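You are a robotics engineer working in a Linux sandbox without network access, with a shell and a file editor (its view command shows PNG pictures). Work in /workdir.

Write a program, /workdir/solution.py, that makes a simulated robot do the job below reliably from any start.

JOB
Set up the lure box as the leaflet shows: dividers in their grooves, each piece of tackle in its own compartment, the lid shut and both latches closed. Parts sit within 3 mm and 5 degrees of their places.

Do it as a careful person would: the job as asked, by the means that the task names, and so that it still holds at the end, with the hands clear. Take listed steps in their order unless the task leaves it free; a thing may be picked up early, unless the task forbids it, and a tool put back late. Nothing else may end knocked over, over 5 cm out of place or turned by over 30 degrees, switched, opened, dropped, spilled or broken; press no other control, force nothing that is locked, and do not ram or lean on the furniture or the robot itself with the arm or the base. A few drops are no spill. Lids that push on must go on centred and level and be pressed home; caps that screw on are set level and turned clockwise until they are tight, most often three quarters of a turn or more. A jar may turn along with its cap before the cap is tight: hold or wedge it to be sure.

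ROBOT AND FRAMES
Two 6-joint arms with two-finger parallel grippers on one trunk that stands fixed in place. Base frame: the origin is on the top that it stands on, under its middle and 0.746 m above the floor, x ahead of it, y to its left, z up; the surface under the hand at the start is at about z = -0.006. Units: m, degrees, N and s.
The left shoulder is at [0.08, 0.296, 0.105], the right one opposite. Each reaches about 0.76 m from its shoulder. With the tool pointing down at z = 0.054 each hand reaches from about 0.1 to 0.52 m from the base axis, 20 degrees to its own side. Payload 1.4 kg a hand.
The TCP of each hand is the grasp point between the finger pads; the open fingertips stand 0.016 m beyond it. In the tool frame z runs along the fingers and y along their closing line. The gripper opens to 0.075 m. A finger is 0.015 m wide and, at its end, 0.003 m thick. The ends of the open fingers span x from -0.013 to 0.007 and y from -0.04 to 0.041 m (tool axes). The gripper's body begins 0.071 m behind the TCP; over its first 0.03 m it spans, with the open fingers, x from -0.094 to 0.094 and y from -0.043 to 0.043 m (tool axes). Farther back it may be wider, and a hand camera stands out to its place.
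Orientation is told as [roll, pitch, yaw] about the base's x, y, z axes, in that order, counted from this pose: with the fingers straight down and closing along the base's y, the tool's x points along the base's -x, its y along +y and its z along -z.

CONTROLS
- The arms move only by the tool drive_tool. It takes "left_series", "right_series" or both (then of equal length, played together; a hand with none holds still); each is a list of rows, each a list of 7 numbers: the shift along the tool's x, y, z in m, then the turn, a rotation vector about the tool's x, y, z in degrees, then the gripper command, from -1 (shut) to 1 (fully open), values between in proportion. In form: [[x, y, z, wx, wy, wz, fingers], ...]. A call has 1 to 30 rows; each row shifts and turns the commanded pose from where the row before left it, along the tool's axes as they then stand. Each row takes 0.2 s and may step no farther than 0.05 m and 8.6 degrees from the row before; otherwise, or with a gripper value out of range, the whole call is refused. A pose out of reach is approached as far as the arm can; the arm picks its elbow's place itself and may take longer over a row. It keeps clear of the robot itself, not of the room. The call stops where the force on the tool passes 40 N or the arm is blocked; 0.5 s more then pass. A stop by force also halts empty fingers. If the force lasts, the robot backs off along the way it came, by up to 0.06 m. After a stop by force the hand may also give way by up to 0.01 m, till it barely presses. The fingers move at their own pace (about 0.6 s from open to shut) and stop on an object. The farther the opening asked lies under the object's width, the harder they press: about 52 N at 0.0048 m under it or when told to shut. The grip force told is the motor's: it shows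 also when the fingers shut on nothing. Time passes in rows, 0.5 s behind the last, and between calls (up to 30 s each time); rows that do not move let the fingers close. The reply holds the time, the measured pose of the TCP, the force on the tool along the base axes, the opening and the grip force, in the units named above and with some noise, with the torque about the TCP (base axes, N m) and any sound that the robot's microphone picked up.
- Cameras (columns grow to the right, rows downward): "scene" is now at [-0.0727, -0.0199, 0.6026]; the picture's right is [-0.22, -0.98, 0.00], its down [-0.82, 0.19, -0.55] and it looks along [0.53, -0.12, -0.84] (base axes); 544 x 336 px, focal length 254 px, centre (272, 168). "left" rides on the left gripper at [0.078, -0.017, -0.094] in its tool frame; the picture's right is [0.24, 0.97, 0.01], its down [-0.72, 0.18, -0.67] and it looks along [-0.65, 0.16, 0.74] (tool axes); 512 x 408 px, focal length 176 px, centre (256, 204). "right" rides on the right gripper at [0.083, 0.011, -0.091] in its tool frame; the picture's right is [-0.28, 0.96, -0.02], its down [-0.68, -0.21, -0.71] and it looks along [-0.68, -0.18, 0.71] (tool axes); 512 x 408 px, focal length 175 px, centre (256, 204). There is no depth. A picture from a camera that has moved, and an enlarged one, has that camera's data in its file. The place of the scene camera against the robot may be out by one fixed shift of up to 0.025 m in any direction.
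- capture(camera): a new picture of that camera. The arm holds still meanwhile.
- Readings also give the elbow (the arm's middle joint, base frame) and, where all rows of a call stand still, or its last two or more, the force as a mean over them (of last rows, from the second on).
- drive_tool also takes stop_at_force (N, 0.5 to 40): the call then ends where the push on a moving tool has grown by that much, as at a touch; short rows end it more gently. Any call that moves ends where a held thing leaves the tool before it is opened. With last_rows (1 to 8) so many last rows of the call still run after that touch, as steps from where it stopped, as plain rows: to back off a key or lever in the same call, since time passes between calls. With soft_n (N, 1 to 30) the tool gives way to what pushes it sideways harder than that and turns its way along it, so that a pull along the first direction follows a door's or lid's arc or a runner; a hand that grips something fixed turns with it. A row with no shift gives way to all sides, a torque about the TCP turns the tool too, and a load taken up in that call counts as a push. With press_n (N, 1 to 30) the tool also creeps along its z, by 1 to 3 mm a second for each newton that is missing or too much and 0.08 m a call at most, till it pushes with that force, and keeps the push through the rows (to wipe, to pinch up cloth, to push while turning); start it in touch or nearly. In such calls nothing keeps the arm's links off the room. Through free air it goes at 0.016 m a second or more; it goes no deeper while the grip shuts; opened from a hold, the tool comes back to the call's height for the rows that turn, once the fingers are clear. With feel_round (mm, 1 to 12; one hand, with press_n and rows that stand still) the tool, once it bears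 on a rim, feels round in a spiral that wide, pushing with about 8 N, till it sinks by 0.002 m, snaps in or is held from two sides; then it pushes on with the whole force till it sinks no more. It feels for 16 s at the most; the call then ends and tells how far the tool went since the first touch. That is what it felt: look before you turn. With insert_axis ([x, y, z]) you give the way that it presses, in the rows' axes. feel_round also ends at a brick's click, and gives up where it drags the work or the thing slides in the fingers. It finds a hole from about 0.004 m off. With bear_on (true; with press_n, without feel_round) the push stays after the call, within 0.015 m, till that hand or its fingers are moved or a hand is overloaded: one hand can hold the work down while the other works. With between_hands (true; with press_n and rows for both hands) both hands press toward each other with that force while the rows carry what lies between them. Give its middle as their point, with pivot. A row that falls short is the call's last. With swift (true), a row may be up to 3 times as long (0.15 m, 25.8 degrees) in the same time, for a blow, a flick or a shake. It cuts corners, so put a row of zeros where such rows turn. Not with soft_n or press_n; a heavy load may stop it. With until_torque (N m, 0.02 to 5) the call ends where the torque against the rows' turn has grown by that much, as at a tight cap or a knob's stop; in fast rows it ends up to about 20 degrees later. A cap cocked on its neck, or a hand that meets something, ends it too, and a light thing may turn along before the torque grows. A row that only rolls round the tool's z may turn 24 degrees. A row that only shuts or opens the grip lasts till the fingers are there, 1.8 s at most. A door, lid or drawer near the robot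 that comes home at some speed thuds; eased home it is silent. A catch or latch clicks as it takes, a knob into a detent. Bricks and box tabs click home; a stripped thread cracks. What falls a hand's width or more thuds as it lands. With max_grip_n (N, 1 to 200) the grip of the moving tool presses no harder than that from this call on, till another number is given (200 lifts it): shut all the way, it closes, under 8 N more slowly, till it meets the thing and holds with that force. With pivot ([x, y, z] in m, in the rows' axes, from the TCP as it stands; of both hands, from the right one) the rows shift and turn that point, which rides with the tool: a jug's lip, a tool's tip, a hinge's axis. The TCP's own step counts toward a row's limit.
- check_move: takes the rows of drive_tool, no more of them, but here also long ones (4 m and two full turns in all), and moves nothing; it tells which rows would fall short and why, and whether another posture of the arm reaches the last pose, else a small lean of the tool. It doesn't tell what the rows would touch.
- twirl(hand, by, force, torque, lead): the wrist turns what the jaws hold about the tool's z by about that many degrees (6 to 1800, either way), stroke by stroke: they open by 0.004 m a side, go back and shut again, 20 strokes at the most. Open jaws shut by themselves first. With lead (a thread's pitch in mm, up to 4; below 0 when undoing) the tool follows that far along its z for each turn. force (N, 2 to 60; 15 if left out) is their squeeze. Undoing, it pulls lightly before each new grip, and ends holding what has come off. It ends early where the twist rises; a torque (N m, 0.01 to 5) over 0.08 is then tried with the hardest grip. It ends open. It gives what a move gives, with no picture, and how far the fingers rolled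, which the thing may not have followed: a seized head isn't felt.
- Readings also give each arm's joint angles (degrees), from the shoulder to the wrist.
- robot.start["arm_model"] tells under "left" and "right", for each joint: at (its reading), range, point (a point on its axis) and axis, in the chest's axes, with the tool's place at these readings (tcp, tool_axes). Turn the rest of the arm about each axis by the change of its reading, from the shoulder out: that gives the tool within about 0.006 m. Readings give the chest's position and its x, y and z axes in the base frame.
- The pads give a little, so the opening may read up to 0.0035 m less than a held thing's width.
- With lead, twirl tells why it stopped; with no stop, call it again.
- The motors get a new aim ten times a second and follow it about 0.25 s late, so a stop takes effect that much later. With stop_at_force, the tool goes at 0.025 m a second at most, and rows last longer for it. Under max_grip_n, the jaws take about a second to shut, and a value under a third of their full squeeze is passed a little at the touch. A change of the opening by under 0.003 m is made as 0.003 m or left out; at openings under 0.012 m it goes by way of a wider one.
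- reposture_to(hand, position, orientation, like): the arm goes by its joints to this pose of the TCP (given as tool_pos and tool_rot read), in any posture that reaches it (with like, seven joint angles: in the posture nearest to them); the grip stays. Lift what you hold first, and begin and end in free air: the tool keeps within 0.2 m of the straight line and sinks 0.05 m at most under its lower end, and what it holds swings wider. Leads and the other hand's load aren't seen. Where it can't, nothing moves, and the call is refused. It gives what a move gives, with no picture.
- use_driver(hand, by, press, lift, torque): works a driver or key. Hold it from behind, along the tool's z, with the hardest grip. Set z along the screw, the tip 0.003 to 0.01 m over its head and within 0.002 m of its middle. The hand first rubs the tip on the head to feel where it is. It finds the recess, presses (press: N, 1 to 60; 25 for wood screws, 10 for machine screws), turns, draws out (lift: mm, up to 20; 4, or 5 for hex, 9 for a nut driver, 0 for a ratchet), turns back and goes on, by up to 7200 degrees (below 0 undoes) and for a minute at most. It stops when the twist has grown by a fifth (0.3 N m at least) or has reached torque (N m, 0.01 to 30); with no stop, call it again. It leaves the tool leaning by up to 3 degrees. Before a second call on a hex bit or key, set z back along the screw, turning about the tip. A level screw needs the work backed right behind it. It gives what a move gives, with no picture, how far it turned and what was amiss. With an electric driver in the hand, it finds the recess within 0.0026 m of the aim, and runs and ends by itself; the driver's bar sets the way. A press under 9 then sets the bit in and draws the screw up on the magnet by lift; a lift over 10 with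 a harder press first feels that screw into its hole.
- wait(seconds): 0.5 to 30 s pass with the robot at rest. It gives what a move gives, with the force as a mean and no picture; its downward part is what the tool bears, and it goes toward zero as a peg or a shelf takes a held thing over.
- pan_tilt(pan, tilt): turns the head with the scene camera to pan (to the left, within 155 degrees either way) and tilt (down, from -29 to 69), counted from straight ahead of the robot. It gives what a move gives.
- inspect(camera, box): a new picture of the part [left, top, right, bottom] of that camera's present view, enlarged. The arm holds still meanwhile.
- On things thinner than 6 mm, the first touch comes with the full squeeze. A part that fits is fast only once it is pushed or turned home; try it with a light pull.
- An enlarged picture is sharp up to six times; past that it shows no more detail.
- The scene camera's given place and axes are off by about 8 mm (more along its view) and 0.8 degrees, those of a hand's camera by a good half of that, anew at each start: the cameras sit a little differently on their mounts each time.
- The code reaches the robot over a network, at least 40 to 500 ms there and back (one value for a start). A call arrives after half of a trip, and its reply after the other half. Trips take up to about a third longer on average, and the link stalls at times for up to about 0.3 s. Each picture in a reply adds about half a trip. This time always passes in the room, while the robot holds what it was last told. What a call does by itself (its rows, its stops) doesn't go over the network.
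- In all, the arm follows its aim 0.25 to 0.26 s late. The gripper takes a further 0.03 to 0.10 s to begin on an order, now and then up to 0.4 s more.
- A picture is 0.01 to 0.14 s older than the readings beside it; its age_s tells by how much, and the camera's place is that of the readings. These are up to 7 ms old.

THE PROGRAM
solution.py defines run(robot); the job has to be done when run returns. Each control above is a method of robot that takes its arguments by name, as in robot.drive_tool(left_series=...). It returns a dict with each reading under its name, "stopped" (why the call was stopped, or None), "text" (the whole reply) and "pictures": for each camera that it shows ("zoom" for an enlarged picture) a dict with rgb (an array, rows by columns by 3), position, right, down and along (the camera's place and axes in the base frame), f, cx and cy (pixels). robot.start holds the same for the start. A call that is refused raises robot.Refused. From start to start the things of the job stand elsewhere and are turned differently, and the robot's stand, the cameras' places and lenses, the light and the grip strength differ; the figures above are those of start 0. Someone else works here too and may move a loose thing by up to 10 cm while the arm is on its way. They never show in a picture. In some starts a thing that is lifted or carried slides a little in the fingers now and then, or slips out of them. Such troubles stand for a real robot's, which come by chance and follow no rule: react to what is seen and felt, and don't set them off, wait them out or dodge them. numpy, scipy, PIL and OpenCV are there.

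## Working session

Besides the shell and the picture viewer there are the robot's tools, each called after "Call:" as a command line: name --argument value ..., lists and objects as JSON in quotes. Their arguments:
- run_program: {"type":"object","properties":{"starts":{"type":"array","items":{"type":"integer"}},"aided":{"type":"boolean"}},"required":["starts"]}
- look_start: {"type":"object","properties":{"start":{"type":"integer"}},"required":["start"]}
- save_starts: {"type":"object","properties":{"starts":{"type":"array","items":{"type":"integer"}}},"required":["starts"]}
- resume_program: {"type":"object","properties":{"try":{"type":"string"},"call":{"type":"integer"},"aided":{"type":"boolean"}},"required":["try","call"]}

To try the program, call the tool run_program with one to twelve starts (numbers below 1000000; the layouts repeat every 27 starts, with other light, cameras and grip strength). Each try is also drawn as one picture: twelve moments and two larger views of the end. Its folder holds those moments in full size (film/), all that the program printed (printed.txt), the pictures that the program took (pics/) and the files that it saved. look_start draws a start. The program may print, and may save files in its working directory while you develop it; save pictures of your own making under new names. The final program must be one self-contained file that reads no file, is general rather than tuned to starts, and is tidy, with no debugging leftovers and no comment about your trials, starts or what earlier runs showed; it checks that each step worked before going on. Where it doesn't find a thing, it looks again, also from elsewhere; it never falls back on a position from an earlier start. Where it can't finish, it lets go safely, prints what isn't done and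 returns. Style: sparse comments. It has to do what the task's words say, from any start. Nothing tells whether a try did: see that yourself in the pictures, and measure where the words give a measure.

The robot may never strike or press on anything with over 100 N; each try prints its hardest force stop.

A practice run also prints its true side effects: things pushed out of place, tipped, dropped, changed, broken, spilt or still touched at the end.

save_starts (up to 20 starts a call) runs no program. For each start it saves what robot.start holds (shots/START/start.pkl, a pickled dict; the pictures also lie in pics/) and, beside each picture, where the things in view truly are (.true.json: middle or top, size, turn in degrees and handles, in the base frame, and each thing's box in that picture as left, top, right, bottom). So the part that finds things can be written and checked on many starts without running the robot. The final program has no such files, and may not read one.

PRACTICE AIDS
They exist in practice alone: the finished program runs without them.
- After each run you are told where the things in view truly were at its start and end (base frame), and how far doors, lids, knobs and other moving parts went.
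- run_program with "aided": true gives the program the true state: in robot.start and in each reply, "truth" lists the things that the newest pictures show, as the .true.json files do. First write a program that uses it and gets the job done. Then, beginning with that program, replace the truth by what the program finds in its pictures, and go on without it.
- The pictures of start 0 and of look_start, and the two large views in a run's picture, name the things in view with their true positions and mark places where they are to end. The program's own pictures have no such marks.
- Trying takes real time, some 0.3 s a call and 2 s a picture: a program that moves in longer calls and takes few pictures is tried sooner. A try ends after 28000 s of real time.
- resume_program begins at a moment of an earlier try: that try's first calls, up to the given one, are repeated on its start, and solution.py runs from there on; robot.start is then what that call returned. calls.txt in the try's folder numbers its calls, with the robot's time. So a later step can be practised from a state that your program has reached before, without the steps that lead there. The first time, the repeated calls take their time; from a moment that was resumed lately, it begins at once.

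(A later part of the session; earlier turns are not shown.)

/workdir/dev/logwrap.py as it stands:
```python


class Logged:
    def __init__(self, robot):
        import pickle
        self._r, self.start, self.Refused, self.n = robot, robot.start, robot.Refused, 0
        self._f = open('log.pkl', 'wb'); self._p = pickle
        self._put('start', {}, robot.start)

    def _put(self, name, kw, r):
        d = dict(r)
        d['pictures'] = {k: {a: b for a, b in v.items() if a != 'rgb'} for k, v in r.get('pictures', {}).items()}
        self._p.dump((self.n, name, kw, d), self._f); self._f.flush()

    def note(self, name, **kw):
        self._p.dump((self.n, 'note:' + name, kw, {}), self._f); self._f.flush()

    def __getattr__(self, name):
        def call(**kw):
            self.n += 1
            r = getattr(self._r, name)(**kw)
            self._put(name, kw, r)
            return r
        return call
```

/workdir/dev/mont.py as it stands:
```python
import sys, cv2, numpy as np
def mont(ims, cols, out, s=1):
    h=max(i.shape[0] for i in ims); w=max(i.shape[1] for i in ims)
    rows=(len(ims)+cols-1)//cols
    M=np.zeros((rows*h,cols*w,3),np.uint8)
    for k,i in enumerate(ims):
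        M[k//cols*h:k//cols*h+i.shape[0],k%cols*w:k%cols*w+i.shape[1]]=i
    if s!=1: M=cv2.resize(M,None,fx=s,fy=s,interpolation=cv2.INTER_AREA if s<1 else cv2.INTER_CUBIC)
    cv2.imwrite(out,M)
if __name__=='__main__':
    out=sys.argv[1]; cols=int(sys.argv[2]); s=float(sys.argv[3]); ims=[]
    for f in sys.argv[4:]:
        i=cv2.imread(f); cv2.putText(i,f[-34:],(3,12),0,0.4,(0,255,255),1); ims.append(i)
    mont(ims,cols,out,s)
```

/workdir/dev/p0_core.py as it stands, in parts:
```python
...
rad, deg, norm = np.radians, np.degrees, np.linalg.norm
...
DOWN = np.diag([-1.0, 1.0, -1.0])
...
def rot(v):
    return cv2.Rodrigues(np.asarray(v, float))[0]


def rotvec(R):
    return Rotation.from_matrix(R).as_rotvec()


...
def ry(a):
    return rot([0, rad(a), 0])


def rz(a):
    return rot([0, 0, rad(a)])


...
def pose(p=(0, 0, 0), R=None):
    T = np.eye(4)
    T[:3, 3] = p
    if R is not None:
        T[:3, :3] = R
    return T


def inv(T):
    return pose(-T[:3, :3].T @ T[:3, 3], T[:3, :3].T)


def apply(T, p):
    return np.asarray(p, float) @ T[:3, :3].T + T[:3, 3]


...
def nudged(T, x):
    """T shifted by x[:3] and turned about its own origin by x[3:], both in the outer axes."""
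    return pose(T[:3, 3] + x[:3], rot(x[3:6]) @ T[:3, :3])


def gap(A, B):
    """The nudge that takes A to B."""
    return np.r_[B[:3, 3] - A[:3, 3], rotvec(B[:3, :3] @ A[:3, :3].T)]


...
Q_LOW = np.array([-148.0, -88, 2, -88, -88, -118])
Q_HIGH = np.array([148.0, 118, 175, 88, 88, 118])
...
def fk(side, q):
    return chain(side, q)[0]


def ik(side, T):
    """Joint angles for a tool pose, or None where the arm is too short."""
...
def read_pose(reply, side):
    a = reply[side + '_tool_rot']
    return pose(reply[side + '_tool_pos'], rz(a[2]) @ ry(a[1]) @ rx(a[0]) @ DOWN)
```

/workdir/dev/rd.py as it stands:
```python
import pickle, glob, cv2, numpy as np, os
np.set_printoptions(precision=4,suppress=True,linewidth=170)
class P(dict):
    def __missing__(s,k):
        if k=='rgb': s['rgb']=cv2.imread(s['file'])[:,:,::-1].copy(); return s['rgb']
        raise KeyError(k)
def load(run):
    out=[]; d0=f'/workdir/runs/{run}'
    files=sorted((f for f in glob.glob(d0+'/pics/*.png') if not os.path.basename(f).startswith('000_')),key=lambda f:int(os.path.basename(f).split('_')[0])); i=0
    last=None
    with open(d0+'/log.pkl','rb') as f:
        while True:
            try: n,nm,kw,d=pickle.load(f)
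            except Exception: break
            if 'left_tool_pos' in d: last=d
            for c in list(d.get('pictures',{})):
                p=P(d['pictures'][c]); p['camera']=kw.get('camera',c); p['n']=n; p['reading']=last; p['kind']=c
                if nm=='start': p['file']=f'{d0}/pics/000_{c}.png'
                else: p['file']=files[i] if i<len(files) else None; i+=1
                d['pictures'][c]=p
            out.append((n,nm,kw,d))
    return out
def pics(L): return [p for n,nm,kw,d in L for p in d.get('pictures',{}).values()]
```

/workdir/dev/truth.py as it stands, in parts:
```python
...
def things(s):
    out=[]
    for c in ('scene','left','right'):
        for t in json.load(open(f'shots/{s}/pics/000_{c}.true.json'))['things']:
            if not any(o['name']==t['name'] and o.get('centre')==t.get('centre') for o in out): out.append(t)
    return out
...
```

Call:
run_program --starts '[0]' --aided true

```text
start 0: the program ran to its end; ended at 57 s after 67 calls; force stops 1, the hardest at 47 N; side effects: tb lid is still touched; picture: runs/007_start0/film.png
truly, at the start (base frame, m): lure box middle [0.358, -0.045, 0.017], turned 4.0 degrees; divider middle [0.463, -0.333, 0.02], turned -30.0 degrees; divider middle [0.492, -0.35, 0.02], turned -30.0 degrees; divider middle [0.522, -0.367, 0.02], turned -30.0 degrees; divider middle [0.551, -0.384, 0.02], turned -30.0 degrees; divider middle [0.581, -0.401, 0.02], turned -30.0 degrees; divider middle [0.621, -0.397, 0.02], turned -29.0 degrees; round bobber middle [0.33, -0.441, 0.011], turned -35.0 degrees; split shot tub middle [0.531, -0.217, 0.008], turned -176.0 degrees; round bobber middle [0.707, -0.245, 0.011], turned 85.0 degrees; swivel tub middle [0.627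, -0.259, 0.008], turned 138.0 degrees; leader spool middle [0.226, -0.245, 0.003], turned -155.0 degrees; small crankbait middle [0.168, 0.064, 0.003], turned -3.0 degrees; small crankbait middle [0.096, 0.1, 0.003], turned -145.0 degrees; small crankbait middle [0.101, -0.046, 0.003], turned 1.0 degrees; lure box lid middle [0.348, 0.101, 0.105], turned to 130.0 degrees (shut 0.0, open 130.0)
truly, at the end (base frame, m): lure box middle [0.352, -0.03, 0.017], turned 5.0 degrees; divider middle [0.463, -0.333, 0.02], turned -30.0 degrees; divider middle [0.492, -0.35, 0.02], turned -30.0 degrees; divider middle [0.522, -0.367, 0.02], turned -30.0 degrees; divider middle [0.551, -0.384, 0.02], turned -30.0 degrees; divider middle [0.581, -0.401, 0.02], turned -30.0 degrees; divider middle [0.621, -0.397, 0.02], turned -29.0 degrees; split shot tub middle [0.531, -0.217, 0.008], turned -176.0 degrees; round bobber middle [0.707, -0.245, 0.011], turned 85.0 degrees; swivel tub middle [0.627, -0.259, 0.008], turned 138.0 degrees; small crankbait middle [0.168, 0.064, 0.003], turned -3.0 degrees; small crankbait middle [0.096, 0.1, 0.003], turned -145.0 degrees; small crankbait middle [0.101, -0.046, 0.003], turned 1.0 degrees; lure box lid middle [0.339, 0.116, 0.105], turned to 130.0 degrees (shut 0.0, open 130.0); left lure box latch middle [0.286, -0.139, 0.022], turned to 70.0 degrees (shut 0.0, open 70.0); right lure box latch middle [0.435, -0.112, 0.034], turned to 10.0 degrees (shut 0.0, open 70.0)
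truly, parts that move: lure box lid turns from 0 (shut) to 130 (open) degrees: 130 at the start, 130 to 130 on the way, 130 at the end; right lure box latch turns from 0 (shut) to 70 (open) degrees: 19.3 at the start, 10 to 19.3 on the way, 10 at the end; left lure box latch turns from 0 (shut) to 70 (open) degrees: 70 at the start, 70 to 70 on the way, 70 at the end
93  47.9  -50.32] F [1.7, -2.4, -4.5] w 0.0749 []
35  29.1 None [  93.5 -166.5  -17.1] [-46.2 -18.7  34.1] dq [ -9.65 -11.11  39.81 -46.11  46.66 -53.64] F [0.6, -0.4, -2.3] w 0.0749 []
36  31.2 None [ 149.3 -228.7   38.2] [-48.9 -19.3  32.9] dq [-23.66  -2.53  11.4  -43.74  41.09 -72.44] F [4.2, 2.2, 2.2] w 0.0749 []
37  32.3 None [ 163.3 -270.4   33.7] [-47.5 -18.8  30.7] dq [-35.64   0.03   9.83 -46.9   37.02 -81.31] F [5.9, 2.4, -0.3] w 0.0749 []
38  33.3 None [ 169.7 -270.1   36.4] [-47.6 -20.6  30.9] dq [-35.78  -0.09   9.88 -48.86  36.24 -82.17] F [5.2, 3.2, 0.9] w 0.0749 []
41  35.2 None [ 134.6 -205.4   15.1] [-47.  -22.9  31.7] dq [-19.52  -7.33  19.95 -47.04  41.17 -66.8 ] F [0.3, -1.3, -2.8] w 0.0749 []
[ 56.41599852 -28.49425265 116.85208595   1.6421667   -3.58400148  -0.        ]
43  40.0 None [ -39.2 -157.8 -203.7] [-48.4 -21.4  28.5] dq [-26.73 -17.4   20.56  46.01 -31.51 -72.49] F [0.7, -2.5, 3.6] w 0.0749 []
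44  40.9 None [ -40.8 -156.1 -204.1] [-48.  -21.9  29.3] dq [-26.63 -17.41  20.77  45.95 -32.22 -73.06] F [0.8, -1.5, 2.2] w 0.0749 []
[ 48.12880206 -28.2716588  119.75851295  -1.48685416 -11.87119794  45.        ]
48  43.9 None [ -45.1 -156.4 -215.8] [-49.2 -23.6  31.8] dq [-23.74  -8.92  14.71  49.11 -27.6  -82.47] F [-4.7, 1.7, -3.8] w 0.0749 []
49  44.8 None [ -46.1 -155.6 -214.8] [-48.5 -22.   31.4] dq [-23.84  -8.67  14.44  49.25 -27.89 -80.89] F [-4.7, 2.0, -5.1] w 0.0749 []
[ 64.85501644 -29.12084112 120.17057659  -1.04973546   4.85501644 -45.        ]
53  49.0 None [ -41.9 -151.2 -203. ] [-46.2 -19.6  29.1] dq [-35.13 -23.69  23.85  49.04 -41.81 -70.42] F [1.7, 1.6, 2.9] w 0.0749 []
54  49.9 None [ -42.  -150.4 -201.9] [-46.7 -21.   29.6] dq [-35.02 -23.73  23.81  49.11 -41.77 -71.9 ] F [2.0, 1.5, 3.1] w 0.0749 []
[  67.60291472  -30.31382051  131.33236665  -11.01854613    7.60291472 -110.        ]
58  51.9 None [ -42.5 -149.9 -201.6] [-24.9  37.6   8.9] dq [-37.44 -22.68  12.68  59.03 -44.29  -7.11] F [2.9, -1.0, 3.5] w 0.0749 []
59  52.8 None [ -42.5 -149.9 -201.7] [-24.9  37.6   9. ] dq [-37.56 -22.61  12.67  59.09 -44.43  -7.31] F [2.5, 0.3, 2.0] w 0.0749 []
[  38.84881767  -11.730078    136.25989878 -114.14143548  -49.1940094    76.38534419]
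63  55.0 None [  65.1 -101.8 -263. ] [-49.5 -88.7 -26.2] dq [ -13.9   -34.55    3.24  168.86    5.31 -193.65] F [-3.3, 3.2, -4.3] w 0.0749 []
64  56.0 None [  61.6 -101.7 -264.4] [-49.2 -87.9 -25.5] dq [ -13.93  -34.51    3.26  169.72    4.66 -193.73] F [-3.1, 3.9, -4.4] w 0.0749 []
```

```bash
cd /workdir; head -20 runs/007_start0/printed.txt | cut -c1-250; python3 dev/mont.py pics/a.png 4 0.9 $(ls runs/007_start0/pics/*.png | tail -n +4 | head -12)
```

```text
1  2.9 None [-1.2 -4.1  1. ] [ 0.1 -1.2  2. ] dq [-0.52 -1.26  1.4  -1.33 -0.23 -2.52] F [-7.1, 0.1, -3.4] w 0.0749 []
2  3.8 None [-1.9 -2.3  1.6] [ 0.1 -0.8  0.2] dq [-0.43 -1.15  1.17 -0.77 -0.19 -0.63] F [-9.1, -0.7, -3.4] w 0.0749 []
5  7.6 None [-3.4 -2.3  4.7] [ 0.5 -1.  -3. ] dq [-0.54 -1.8   1.82 -1.06 -0.3   2.47] F [-10.7, -3.1, -4.3] w 0.0749 []
6  8.5 None [-1.5 -3.   5.3] [ 0.5 -1.1 -1. ] dq [-0.55 -1.74  1.57 -1.   -0.36  0.46] F [-10.4, -2.3, -3.9] w 0.0749 []
9  10.9 None [-9.1 -1.1  3.9] [ 1.3  1.  -1.2] dq [-0.19 -2.24  2.72  0.27 -0.94  1.56] F [-7.0, -2.1, -2.1] w 0.0749 []
10  11.8 None [-5.5 -0.7  5.7] [ 0.8  0.2 -0.3] dq [-0.15 -1.93  2.06 -0.08 -0.74  0.49] F [-2.8, -0.9, 0.2] w 0.0749 []
12  13.1 None [ 47.8   9.7 -45.8] [-36.3 -18.9  29.5] dq None F [-6.8, -1.0, -1.5] w 0.0749 []
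13  14.0 None [ 45.3   9.8 -47.4] [-35.9 -18.3  29.4] dq None F [1.9, 0.7, 1.9] w 0.0749 []
17  17.4 None [  80.7 -152.  -109.2] [-33.4 -21.3  25.2] dq [-12.4   -3.72  48.33 -60.98  36.21 -43.99] F [3.6, 4.1, 8.6] w 0.0745 []
18  19.1 stopped in row 4 (right hand): the force on the tool passed its limit at 47 N (the readings are from after the stop); the commanded pose is now the measured one [  87.5 -232.8  -57.3] [-51.6 -22.   31.6] dq [-16.38 -14.74  64.67 -62.3   54.4
19  20.0 None [  87.6 -234.1  -57.2] [-50.8 -22.   31.4] dq [-16.73 -15.25  64.8  -62.26  53.54 -57.21] F [3.6, 5.1, 2.7] w 0.0749 []
30  25.2 None [  55.4 -250.1 -115.6] [-52.6 -20.7  30.6] dq [-13.02  -8.26  50.65 -30.13  49.32 -50.58] F [0.9, -3.4, -4.1] w 0.0749 []
31  26.1 None [  52.  -249.2 -117.2] [-51.4 -19.6  30.8] dq [-13.11  -8.4   50.38 -28.93  47.9  -50.32] F [1.7, -2.4, -4.5] w 0.0749 []
35  29.1 None [  93.5 -166.5  -17.1] [-46.2 -18.7  34.1] dq [ -9.65 -11.11  39.81 -46.11  46.66 -53.64] F [0.6, -0.4, -2.3] w 0.0749 []
36  31.2 None [ 149.3 -228.7   38.2] [-48.9 -19.3  32.9] dq [-23.66  -2.53  11.4  -43.74  41.09 -72.44] F [4.2, 2.2, 2.2] w 0.0749 []
37  32.3 None [ 163.3 -270.4   33.7] [-47.5 -18.8  30.7] dq [-35.64   0.03   9.83 -46.9   37.02 -81.31] F [5.9, 2.4, -0.3] w 0.0749 []
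38  33.3 None [ 169.7 -270.1   36.4] [-47.6 -20.6  30.9] dq [-35.78  -0.09   9.88 -48.86  36.24 -82.17] F [5.2, 3.2, 0.9] w 0.0749 []
41  35.2 None [ 134.6 -205.4   15.1] [-47.  -22.9  31.7] dq [-19.52  -7.33  19.95 -47.04  41.17 -66.8 ] F [0.3, -1.3, -2.8] w 0.0749 []
[ 56.41599852 -28.49425265 116.85208595   1.6421667   -3.58400148  -0.        ]
43  40.0 None [ -39.2 -157.8 -203.7] [-48.4 -21.4  28.5] dq [-26.73 -17.4   20.56  46.01 -31.51 -72.49] F [0.7, -2.5, 3.6] w 0.0749 []
```

View /workdir/pics/a.png

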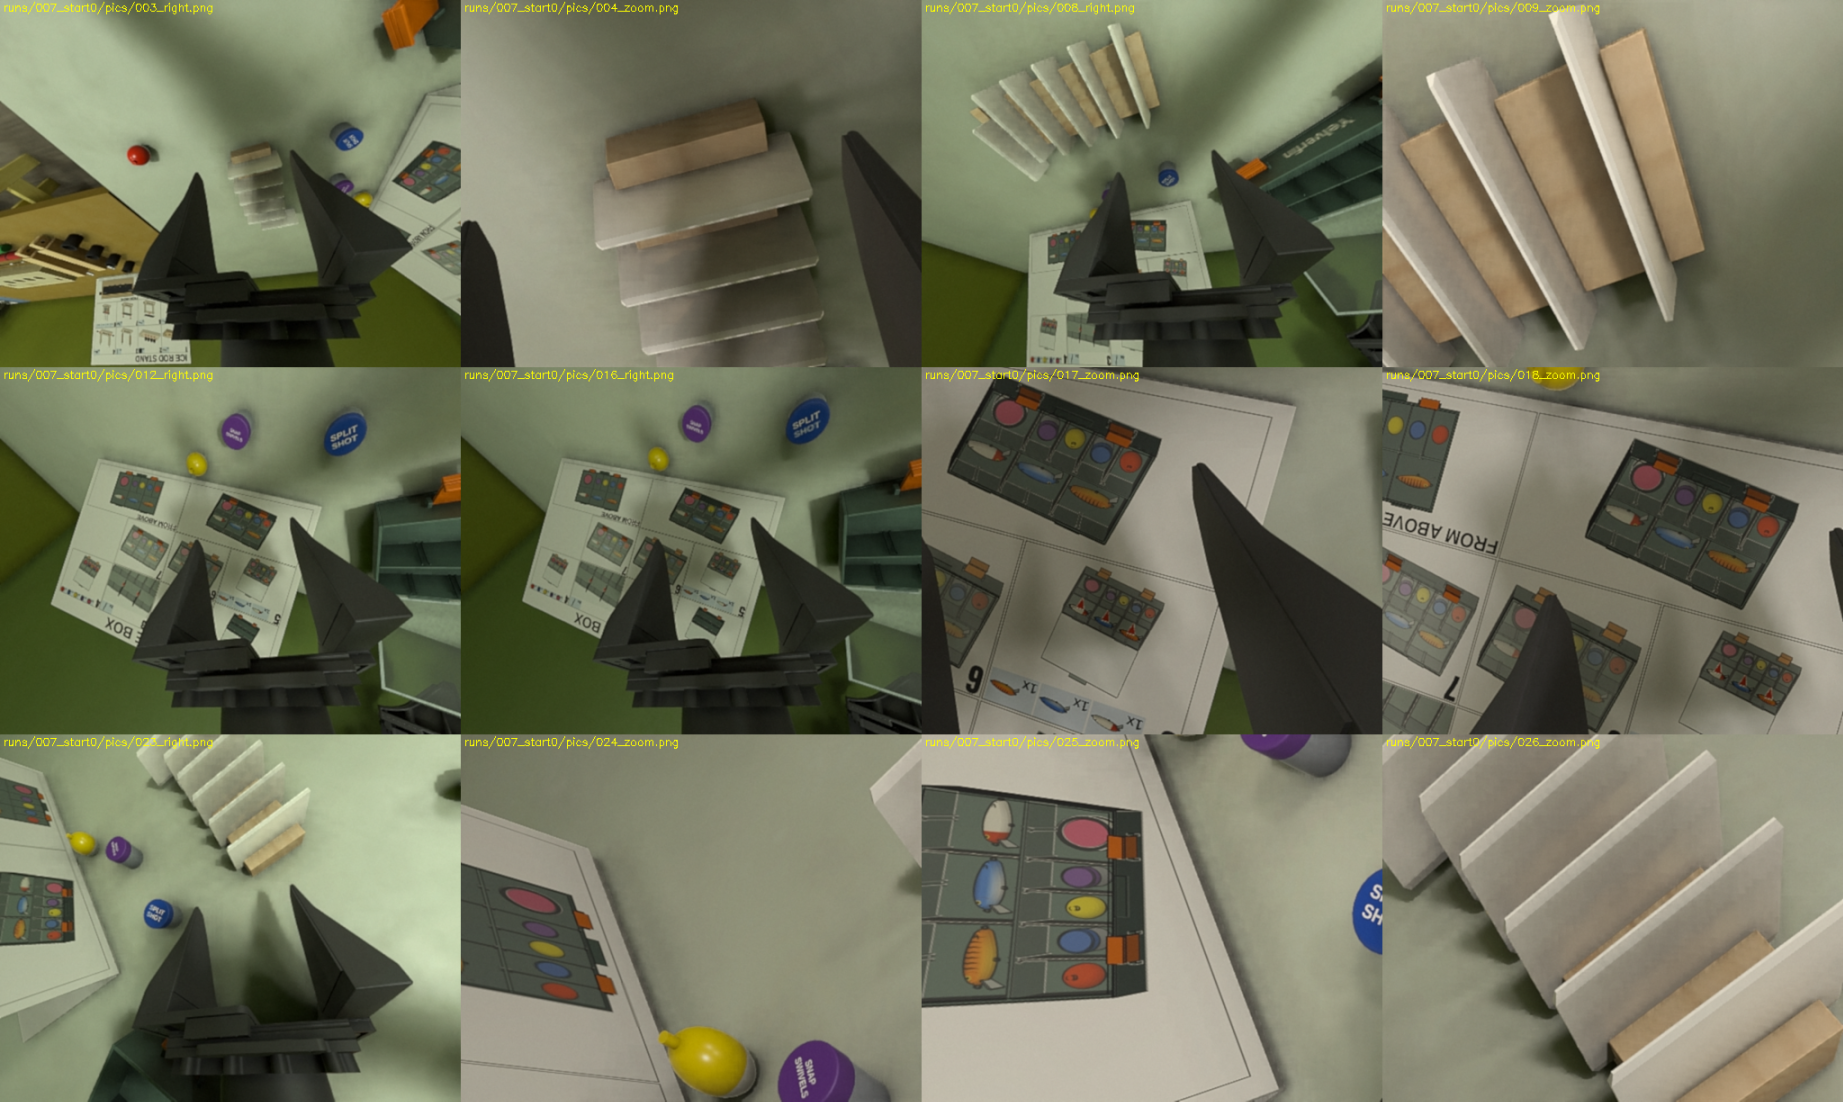

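```bash
cd /workdir; python3 - <<'E'
import sys; sys.path.insert(0,'dev')
from rd import *
L=load('007_start0')
for n,nm,kw,d in L:
    if n in (12,18,58,63) and d:
        print(n,[l for l in d['text'].split('\n') if not l.startswith(('left_','chest','head'))], [k for k in d if not k.startswith(('left_','right_'))])
E
cat > dev/probe2.py <<'E'

class A0:
    def __init__(s, robot, side):
        s.robot, s.side = robot, side
        s.cmd = read_pose(robot.start, side); s.g = 1.0; s.last = robot.start
    def rows(s, T, step=0.03, turn=8, joint=True):
        q0, q1 = ik(s.side, s.cmd), ik(s.side, T)
        assert q1 is not None and (q1>Q_LOW).all() and (q1<Q_HIGH).all(), q1
        x = gap(s.cmd, T); n = 1
        while True:
            P = [fk(s.side, q0 + (q1 - q0) * k / n) if joint else nudged(s.cmd, x*k/n) for k in range(n + 1)]
            G = np.array([gap(a, b) for a, b in zip(P, P[1:])])
            if norm(G[:, :3], axis=1).max() <= step and deg(norm(G[:, 3:], axis=1).max()) <= turn: break
            n += 1
        out = []
        for B in P[1:]:
            D = inv(s.cmd) @ B
            out.append([*map(float, D[:3, 3]), *map(float, deg(rotvec(D[:3, :3]))), float(s.g)]); s.cmd = B
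        return out
    def go(s, T, step=0.03, turn=8, tag='', joint=True, hold=2, **kw):
        rows = s.rows(T, step, turn, joint) + [[0,0,0,0,0,0,float(s.g)]]*hold
        for i in range(0, len(rows), 30):
            r = s.robot.drive_tool(**{s.side + '_series': rows[i:i + 30]}, **kw)
        s.last = r; M = read_pose(r, s.side); e = gap(s.cmd, M)
        qc, qm = ik(s.side, s.cmd), ik(s.side, M)
        print(s.robot.n, tag, r['time_s'], r['stopped'], np.round(e[:3] * 1e3, 1), np.round(deg(e[3:]), 1), 'dq', None if qc is None or qm is None else np.round(qm - qc, 2), 'F', r[s.side + '_wrist_force'], 'w', r[s.side+'_gripper_width'])
        if r['stopped']: s.cmd = M
        s.robot.note('cmd', side=s.side, T=s.cmd)
        return r

def proj(c, p):
    d = np.array(p) - c['position']; z = d @ c['along']
    return c['cx'] + c['f'] * (d @ c['right']) / z, c['cy'] + c['f'] * (d @ c['down']) / z

def zoom(robot, cam, c, p, k):
    H, W = c['rgb'].shape[:2]; u, v = proj(c, p); w, h = W / k, H / k
    u = np.clip(u, w / 2, W - w / 2); v = np.clip(v, h / 2, H - h / 2)
    return robot.inspect(camera=cam, box=[int(u - w / 2), int(v - h / 2), int(u + w / 2), int(v + h / 2)])
E
cat > dev/fake.py <<'E'
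"""kinematic stand-in to catch unreachable poses in probes"""
import sys,pickle,importlib.util,os,numpy as np
from scipy.spatial.transform import Rotation
sp=importlib.util.spec_from_file_location('s','/workdir/solution.py'); S=importlib.util.module_from_spec(sp); sp.loader.exec_module(S)
class R:
    class Refused(Exception): pass
    def __init__(s,n):
        s.start=pickle.load(open(f'/workdir/shots/{n}/start.pkl','rb')); s.d=dict(s.start); s.T={h:S.read_pose(s.d,h) for h in('left','right')}
        os.chdir('/workdir'); sys.path.insert(0,'dev'); import truth; s.start['truth']=truth.things(n); os.chdir('/tmp')
    def drive_tool(s,**k):
        for h in s.T:
            for r in k.get(h+'_series',[]): s.T[h]=s.T[h]@S.pose(r[:3],S.rot(np.radians(r[3:6])))
            s.d[h+'_tool_pos']=list(s.T[h][:3,3]); s.d[h+'_tool_rot']=list(Rotation.from_matrix(s.T[h][:3,:3]@S.DOWN).as_euler('xyz',degrees=True))
        return dict(s.d)
    def __getattr__(s,n):
        def f(**k):
            d=dict(s.d); d['pictures']=dict(d['pictures'],zoom=d['pictures'][k.get('camera','scene')]); return d
        return f
S.run(R(int(sys.argv[1])))
E
cat > dev/r2.py <<'E'

def run(robot):
    np.set_printoptions(suppress=True, linewidth=200)
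    robot = Logged(robot); R = A0(robot, 'right'); L = A0(robot, 'left')
    B = pose([0.358,-0.045,-0.006], rz(4))
    def cap(n): return robot.capture(camera=n)['pictures'][n]
    def tiles(cam, x0,y0,nx,ny,k):
        w,h=(512/k,408/k)
        for i in range(nx):
            for j in range(ny):
                robot.inspect(camera=cam, box=[int(x0+i*(w-2)),int(y0+j*(h-2)),int(x0+i*(w-2)+w),int(y0+j*(h-2)+h)])
    L.go(fk('left',[0,-20,100,70,0,0]))
    T = pose([0.36, -0.12, 0.13], rz(94) @ DOWN); R.go(T)
    T = pose([0.355, -0.02, 0.10], rz(94) @ DOWN); R.go(T)
    c=cap('right'); tiles('right',0,0,3,1,3)
    zoom(robot,'right',c,apply(B,[0,-0.085,0.045]),6); zoom(robot,'right',c,apply(B,[0,0,0.035]),6); zoom(robot,'right',c,apply(B,[0,0.085,0.035]),6)
    T = pose([0.355, -0.06, 0.11], rz(94) @ ry(15)@DOWN); R.go(T)
    c=cap('right'); zoom(robot,'right',c,apply(B,[0,-0.085,0.035]),6); zoom(robot,'right',c,[0.344,0.16,0.175],3)
    T = pose([0.25, -0.17, 0.10], rz(4) @ DOWN); R.go(T)
    T = pose([0.22, -0.16, 0.065], rz(4) @ DOWN); R.go(T)
    c=cap('right'); zoom(robot,'right',c,apply(B,[-0.075,-0.102,0.028]),5)
    T = pose([0.25, -0.17, 0.14], rz(4) @ DOWN); R.go(T)
    T = pose([0.33, -0.04, 0.09], rz(4) @ DOWN); R.go(T)
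    c=cap('right'); zoom(robot,'right',c,apply(B,[-0.09,0,0.04]),5); zoom(robot,'right',c,apply(B,[-0.07,0.085,0.04]),3)
    T = pose([0.25, -0.17, 0.14], rz(40) @ DOWN); R.go(T)
    robot.pan_tilt(pan=-5,tilt=45)
    for Rm in (rz(60)@ry(-90)@DOWN, rz(60)@ry(-90)@DOWN@rz(45), rz(80)@ry(-90)@DOWN@rz(-50), rz(80)@ry(-90)@DOWN@rz(-110), rz(80)@ry(-90)@DOWN@rz(40), rz(80)@ry(-90)@DOWN@rz(110)):
        T = pose([0.2, 0.03, 0.38], Rm)
        R.go(T)
        c=cap('scene'); zoom(robot,'scene',c,apply(T,[0,0,-0.09]),1.6); zoom(robot,'scene',c,apply(T,[-0.02,0,-0.03]),3.5)
E
cat dev/p0_core.py dev/logwrap.py dev/probe2.py dev/r2.py > solution.py; python3 dev/fake.py 0 | tail -1
```

```text
12 ['time_s: 13.1', 'right_tool_pos: [0.5978, -0.2103, 0.1542]', 'right_tool_rot: [-25.1, -6.6, 79.3]', 'right_wrist_force: [-6.8, -1.0, -1.5]', 'right_torque: [-0.05, -0.1, 0.01]', 'right_gripper_width: 0.0749', 'right_grip_force: 0.0', 'right_joint angles: [15.2, 55.3, 0.0, 20.0, 79.3, 95.3, -63.8]', 'right_elbow: [0.289, -0.2382, 0.2549]', 'right hand out of reach, approached as far as the arm can: row 1 (row 1: joint 4 at its end (1 is at the shoulder); short by 0.006 m and 4.0 degrees)', "right joints allow a turn about the tool's z of: [0.0, 0.0]"] ['stopped', 'text', 'time_s', 'right hand out of reach, approached as far as the arm can', "right joints allow a turn about the tool's z of", 'chest position', 'chest axes', 'head pan, tilt', 'truth', 'pictures']
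18 ['time_s: 19.1', 'right_tool_pos: [0.4425, -0.2528, 0.0427]', 'right_tool_rot: [-2.8, 55.3, 126.9]', 'right_wrist_force: [3.6, 3.5, 2.7]', 'right_torque: [0.06, 0.52, 0.01]', 'right_gripper_width: 0.0749', 'right_grip_force: 0.0', 'right_joint angles: [31.6, 24.0, 0.0, 122.9, 20.6, 144.4, -103.2]', 'right_elbow: [0.1689, -0.233, 0.346]', "right joints allow a turn about the tool's z of: [230.0, -10.0]", 'stops so far: 1, the hardest at 47 N', 'stopped in row 4 (right hand): the force on the tool passed its limit at 47 N (the readings are from after the stop); the commanded pose is now the measured one'] ['stopped', 'text', 'time_s', "right joints allow a turn about the tool's z of", 'chest position', 'chest axes', 'head pan, tilt', 'stops so far', 'stopped in row 4 (right hand)', 'truth', 'pictures']
58 ['time_s: 51.9', 'right_tool_pos: [0.2175, -0.1299, 0.1584]', 'right_tool_rot: [-52.5, -5.9, 164.3]', 'right_wrist_force: [2.9, -1.0, 3.5]', 'right_torque: [0.08, 0.01, 0.0]', 'right_gripper_width: 0.0749', 'right_grip_force: 0.0', 'right_joint angles: [30.1, -52.9, 0.0, 144.0, 48.0, 53.2, -117.2]', 'right_elbow: [-0.1052, -0.396, 0.264]', 'right hand out of reach, approached as far as the arm can: row 1 (row 1: joint 6 at its end (1 is at the shoulder); short by 0.001 m and 6.0 degrees)', "right joints allow a turn about the tool's z of: [260.0, 0.0]", 'stops so far: 1, the hardest at 47 N'] ['stopped', 'text', 'time_s', 'right hand out of reach, approached as far as the arm can', "right joints allow a turn about the tool's z of", 'chest position', 'chest axes', 'head pan, tilt', 'stops so far', 'truth', 'pictures']
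63 ['time_s: 55.0', 'right_tool_pos: [0.2151, -0.1318, 0.157]', 'right_tool_rot: [-50.5, -16.2, 163.1]', 'right_wrist_force: [-3.3, 3.2, -4.3]', 'right_torque: [-0.02, -0.07, -0.04]', 'right_gripper_width: 0.0749', 'right_grip_force: 0.2', 'right_joint angles: [25.0, -46.3, 0.0, 139.5, 54.7, 46.1, -117.3]', 'right_elbow: [-0.095, -0.372, 0.287]', 'right hand out of reach, approached as far as the arm can: row 2 (row 2: joint 6 at its end (1 is at the shoulder); short by 0.004 m and 4.0 degrees)', "right joints allow a turn about the tool's z of: [260.0, 0.0]", 'stops so far: 1, the hardest at 47 N'] ['stopped', 'text', 'time_s', 'right hand out of reach, approached as far as the arm can', "right joints allow a turn about the tool's z of", 'chest position', 'chest axes', 'head pan, tilt', 'stops so far', 'truth', 'pictures']
3  0.0 None [ 0. -0.  0.] [-0. -0. -0.] dq [-0.  0. -0.  0.  0. -0.] F [-0.2, 0.6, -0.2] w 0.0749Traceback (most recent call last):
  File "/workdir/dev/fake.py", line 19, in <module>
    S.run(R(int(sys.argv[1])))
    ~~~~~^^^^^^^^^^^^^^^^^^^^^
  File "/workdir/solution.py", line 212, in run
    T = pose([0.355, -0.06, 0.11], rz(94) @ ry(15)@DOWN); R.go(T)
                                                          ~~~~^^^
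  File "/workdir/solution.py", line 178, in go
    rows = s.rows(T, step, turn, joint) + [[0,0,0,0,0,0,float(s.g)]]*hold
           ~~~~~~^^^^^^^^^^^^^^^^^^^^^^
  File "/workdir/solution.py", line 165, in rows
    assert q1 is not None and (q1>Q_LOW).all() and (q1<Q_HIGH).all(), q1
           ^^^^^^^^^^^^^^^^^^^^^^^^^^^^^^^^^^^^^^^^^^^^^^^^^^^^^^^^^
AssertionError: [ 48.38150467  42.58837141  53.73816178  94.2882744   10.65982541 -44.62538237]
```

```bash
cd /workdir; sed -i 's/T = pose(\[0.355, -0.06, 0.11\], rz(94) @ ry(15)@DOWN)/T = pose([0.355, -0.06, 0.11], rz(94) @ ry(3)@DOWN)/' dev/r2.py; cat dev/p0_core.py dev/logwrap.py dev/probe2.py dev/r2.py > solution.py; python3 dev/fake.py 0 2>&1 | tail -1
```

```text
46  0.0 None [ 0. -0.  0.] [ 0. -0. -0.] dq [-0.  0.  0.  0. -0.  0.] F [-0.2, 0.6, -0.2] w 0.0749
```

Call:
run_program --starts '[0]' --aided true

```text
start 0: the program ran to its end; ended at 56 s after 49 calls; force stops 0; side effects: none; picture: runs/008_start0/film.png
truly, at the start (base frame, m): lure box middle [0.358, -0.045, 0.017], turned 4.0 degrees; divider middle [0.463, -0.333, 0.02], turned -30.0 degrees; divider middle [0.492, -0.35, 0.02], turned -30.0 degrees; divider middle [0.522, -0.367, 0.02], turned -30.0 degrees; divider middle [0.551, -0.384, 0.02], turned -30.0 degrees; divider middle [0.581, -0.401, 0.02], turned -30.0 degrees; divider middle [0.621, -0.397, 0.02], turned -29.0 degrees; round bobber middle [0.33, -0.441, 0.011], turned -35.0 degrees; split shot tub middle [0.531, -0.217, 0.008], turned -176.0 degrees; round bobber middle [0.707, -0.245, 0.011], turned 85.0 degrees; swivel tub middle [0.627, -0.259, 0.008], turned 138.0 degrees; leader spool middle [0.226, -0.245, 0.003], turned -155.0 degrees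; small crankbait middle [0.168, 0.064, 0.003], turned -3.0 degrees; small crankbait middle [0.096, 0.1, 0.003], turned -145.0 degrees; small crankbait middle [0.101, -0.046, 0.003], turned 1.0 degrees; lure box lid middle [0.348, 0.101, 0.105], turned to 130.0 degrees (shut 0.0, open 130.0)
truly, at the end (base frame, m): lure box middle [0.358, -0.045, 0.017], turned 4.0 degrees; divider middle [0.463, -0.333, 0.02], turned -30.0 degrees; round bobber middle [0.33, -0.441, 0.011], turned -35.0 degrees; round bobber middle [0.707, -0.245, 0.011], turned 85.0 degrees; leader spool middle [0.226, -0.245, 0.003], turned -155.0 degrees; small crankbait middle [0.168, 0.064, 0.003], turned -3.0 degrees; small crankbait middle [0.096, 0.1, 0.003], turned -145.0 degrees; small crankbait middle [0.101, -0.046, 0.003], turned 1.0 degrees; lure box lid middle [0.348, 0.101, 0.105], turned to 130.0 degrees (shut 0.0, open 130.0); left lure box latch middle [0.291, -0.153, 0.022], turned to 70.0 degrees (shut 0.0, open 70.0)
truly, parts that move: lure box lid turns from 0 (shut) to 130 (open) degrees: 130 at the start, 130 to 130 on the way, 130 at the end; left lure box latch turns from 0 (shut) to 70 (open) degrees: 70 at the start, 70 to 70 on the way, 70 at the end
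1  2.3 None [-1.2 -2.3  0.9] [-0.3  0.5  0.3] dq [-0.5   0.3  -0.58  0.78 -0.14 -0.79] F [3.0, -2.2, 3.3] w 0.0749
2  7.2 None [-4.4 -0.4  1.5] [ 0.7 -0.4 -0.7] dq [ 0.15 -1.49  1.61 -0.84 -0.36  0.86] F [-6.4, -5.4, -3.7] w 0.0749
3  9.1 None [ 0.4 -1.9  3.6] [ 0.7 -0.2  0.3] dq [-0.3  -1.14  0.95 -0.5  -0.3  -0.6 ] F [-6.7, -8.3, -3.4] w 0.0749
11  13.1 None [ 0.8  6.5 -6.6] [ 0.5  0.6 -0.1] dq [ 0.24  1.46 -0.91 -0.42 -0.78  0.34] F [6.0, 7.5, 1.8] w 0.0749
15  17.6 None [ 0.4 -0.3 -0.1] [-1.   0.4  1.1] dq [ 0.49  0.93 -0.81  0.76  0.69 -0.61] F [4.5, 3.8, 1.3] w 0.0749
16  19.1 None [ 1.6 -3.6 -1.3] [-1.   0.4  0.1] dq [-0.47  0.81 -0.36  0.49  0.61 -0.57] F [5.9, 1.4, 0.9] w 0.0749
19  21.6 None [-3.   0.7 -0.8] [-0.3 -0.7 -0.1] dq [ 0.8  -0.95  0.99 -0.54  0.58  0.9 ] F [-5.8, -0.2, -3.4] w 0.0749
20  23.9 None [-4.7 -8.2  4. ] [-0.7  0.1  0.1] dq [-0.25 -1.7   1.72  0.47  0.51 -0.34] F [-6.1, -5.0, -2.4] w 0.0749
24  27.4 None [ 1.9  2.6 -1.9] [-0.3 -0.5 -0.3] dq [ 0.46  0.44 -0.04 -0.63  0.48  0.76] F [3.7, 4.7, 1.7] w 0.0749
26  32.9 None [ 1.3 -0.1 -2.3] [-1.2 -0.2  0.1] dq [-0.33  0.35 -0.54  1.13 -0.42 -0.56] F [2.5, 1.6, 4.8] w 0.0749
30  36.2 None [-1.1  1.7 -1. ] [-1.3 -0.1 -0. ] dq [ 0.66  0.66 -1.25  1.71  0.71 -0.62] F [0.0, 3.3, 4.6] w 0.0749
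34  41.0 None [ 4.3 -0.4 -2.5] [-0.6  0.9 -1.1] dq [-0.39  0.46 -0.47  0.79  0.66  0.62] F [2.6, 2.5, 5.2] w 0.0749
38  44.8 None [ 1.5  1.8 -2.6] [-1.1  1.1 -0. ] dq [-0.14  0.6  -0.98  1.63 -0.11  0.63] F [2.5, 1.9, 3.5] w 0.0749
42  50.7 None [-2.7 -0.3 -2.4] [ 0.2 -0.9  0.1] dq [ 0.54 -0.72  1.22 -0.94  0.48 -0.58] F [-3.6, -1.0, -4.4] w 0.0749
46  54.7 None [-2.3  1.   2. ] [-0.6 -0.4  0.2] dq [ 0.48  0.   -1.02  1.58  0.32 -0.81] F [0.7, 1.8, 3.1] w 0.0749
```

```bash
cd /workdir; python3 dev/mont.py pics/a.png 4 1 $(ls runs/008_start0/pics/*.png | tail -n +4 | head -15);  python3 dev/mont.py pics/b.png 3 1 $(ls runs/008_start0/pics/*.png | tail -n 18 | grep zoom)
```

```text
(no output)
```

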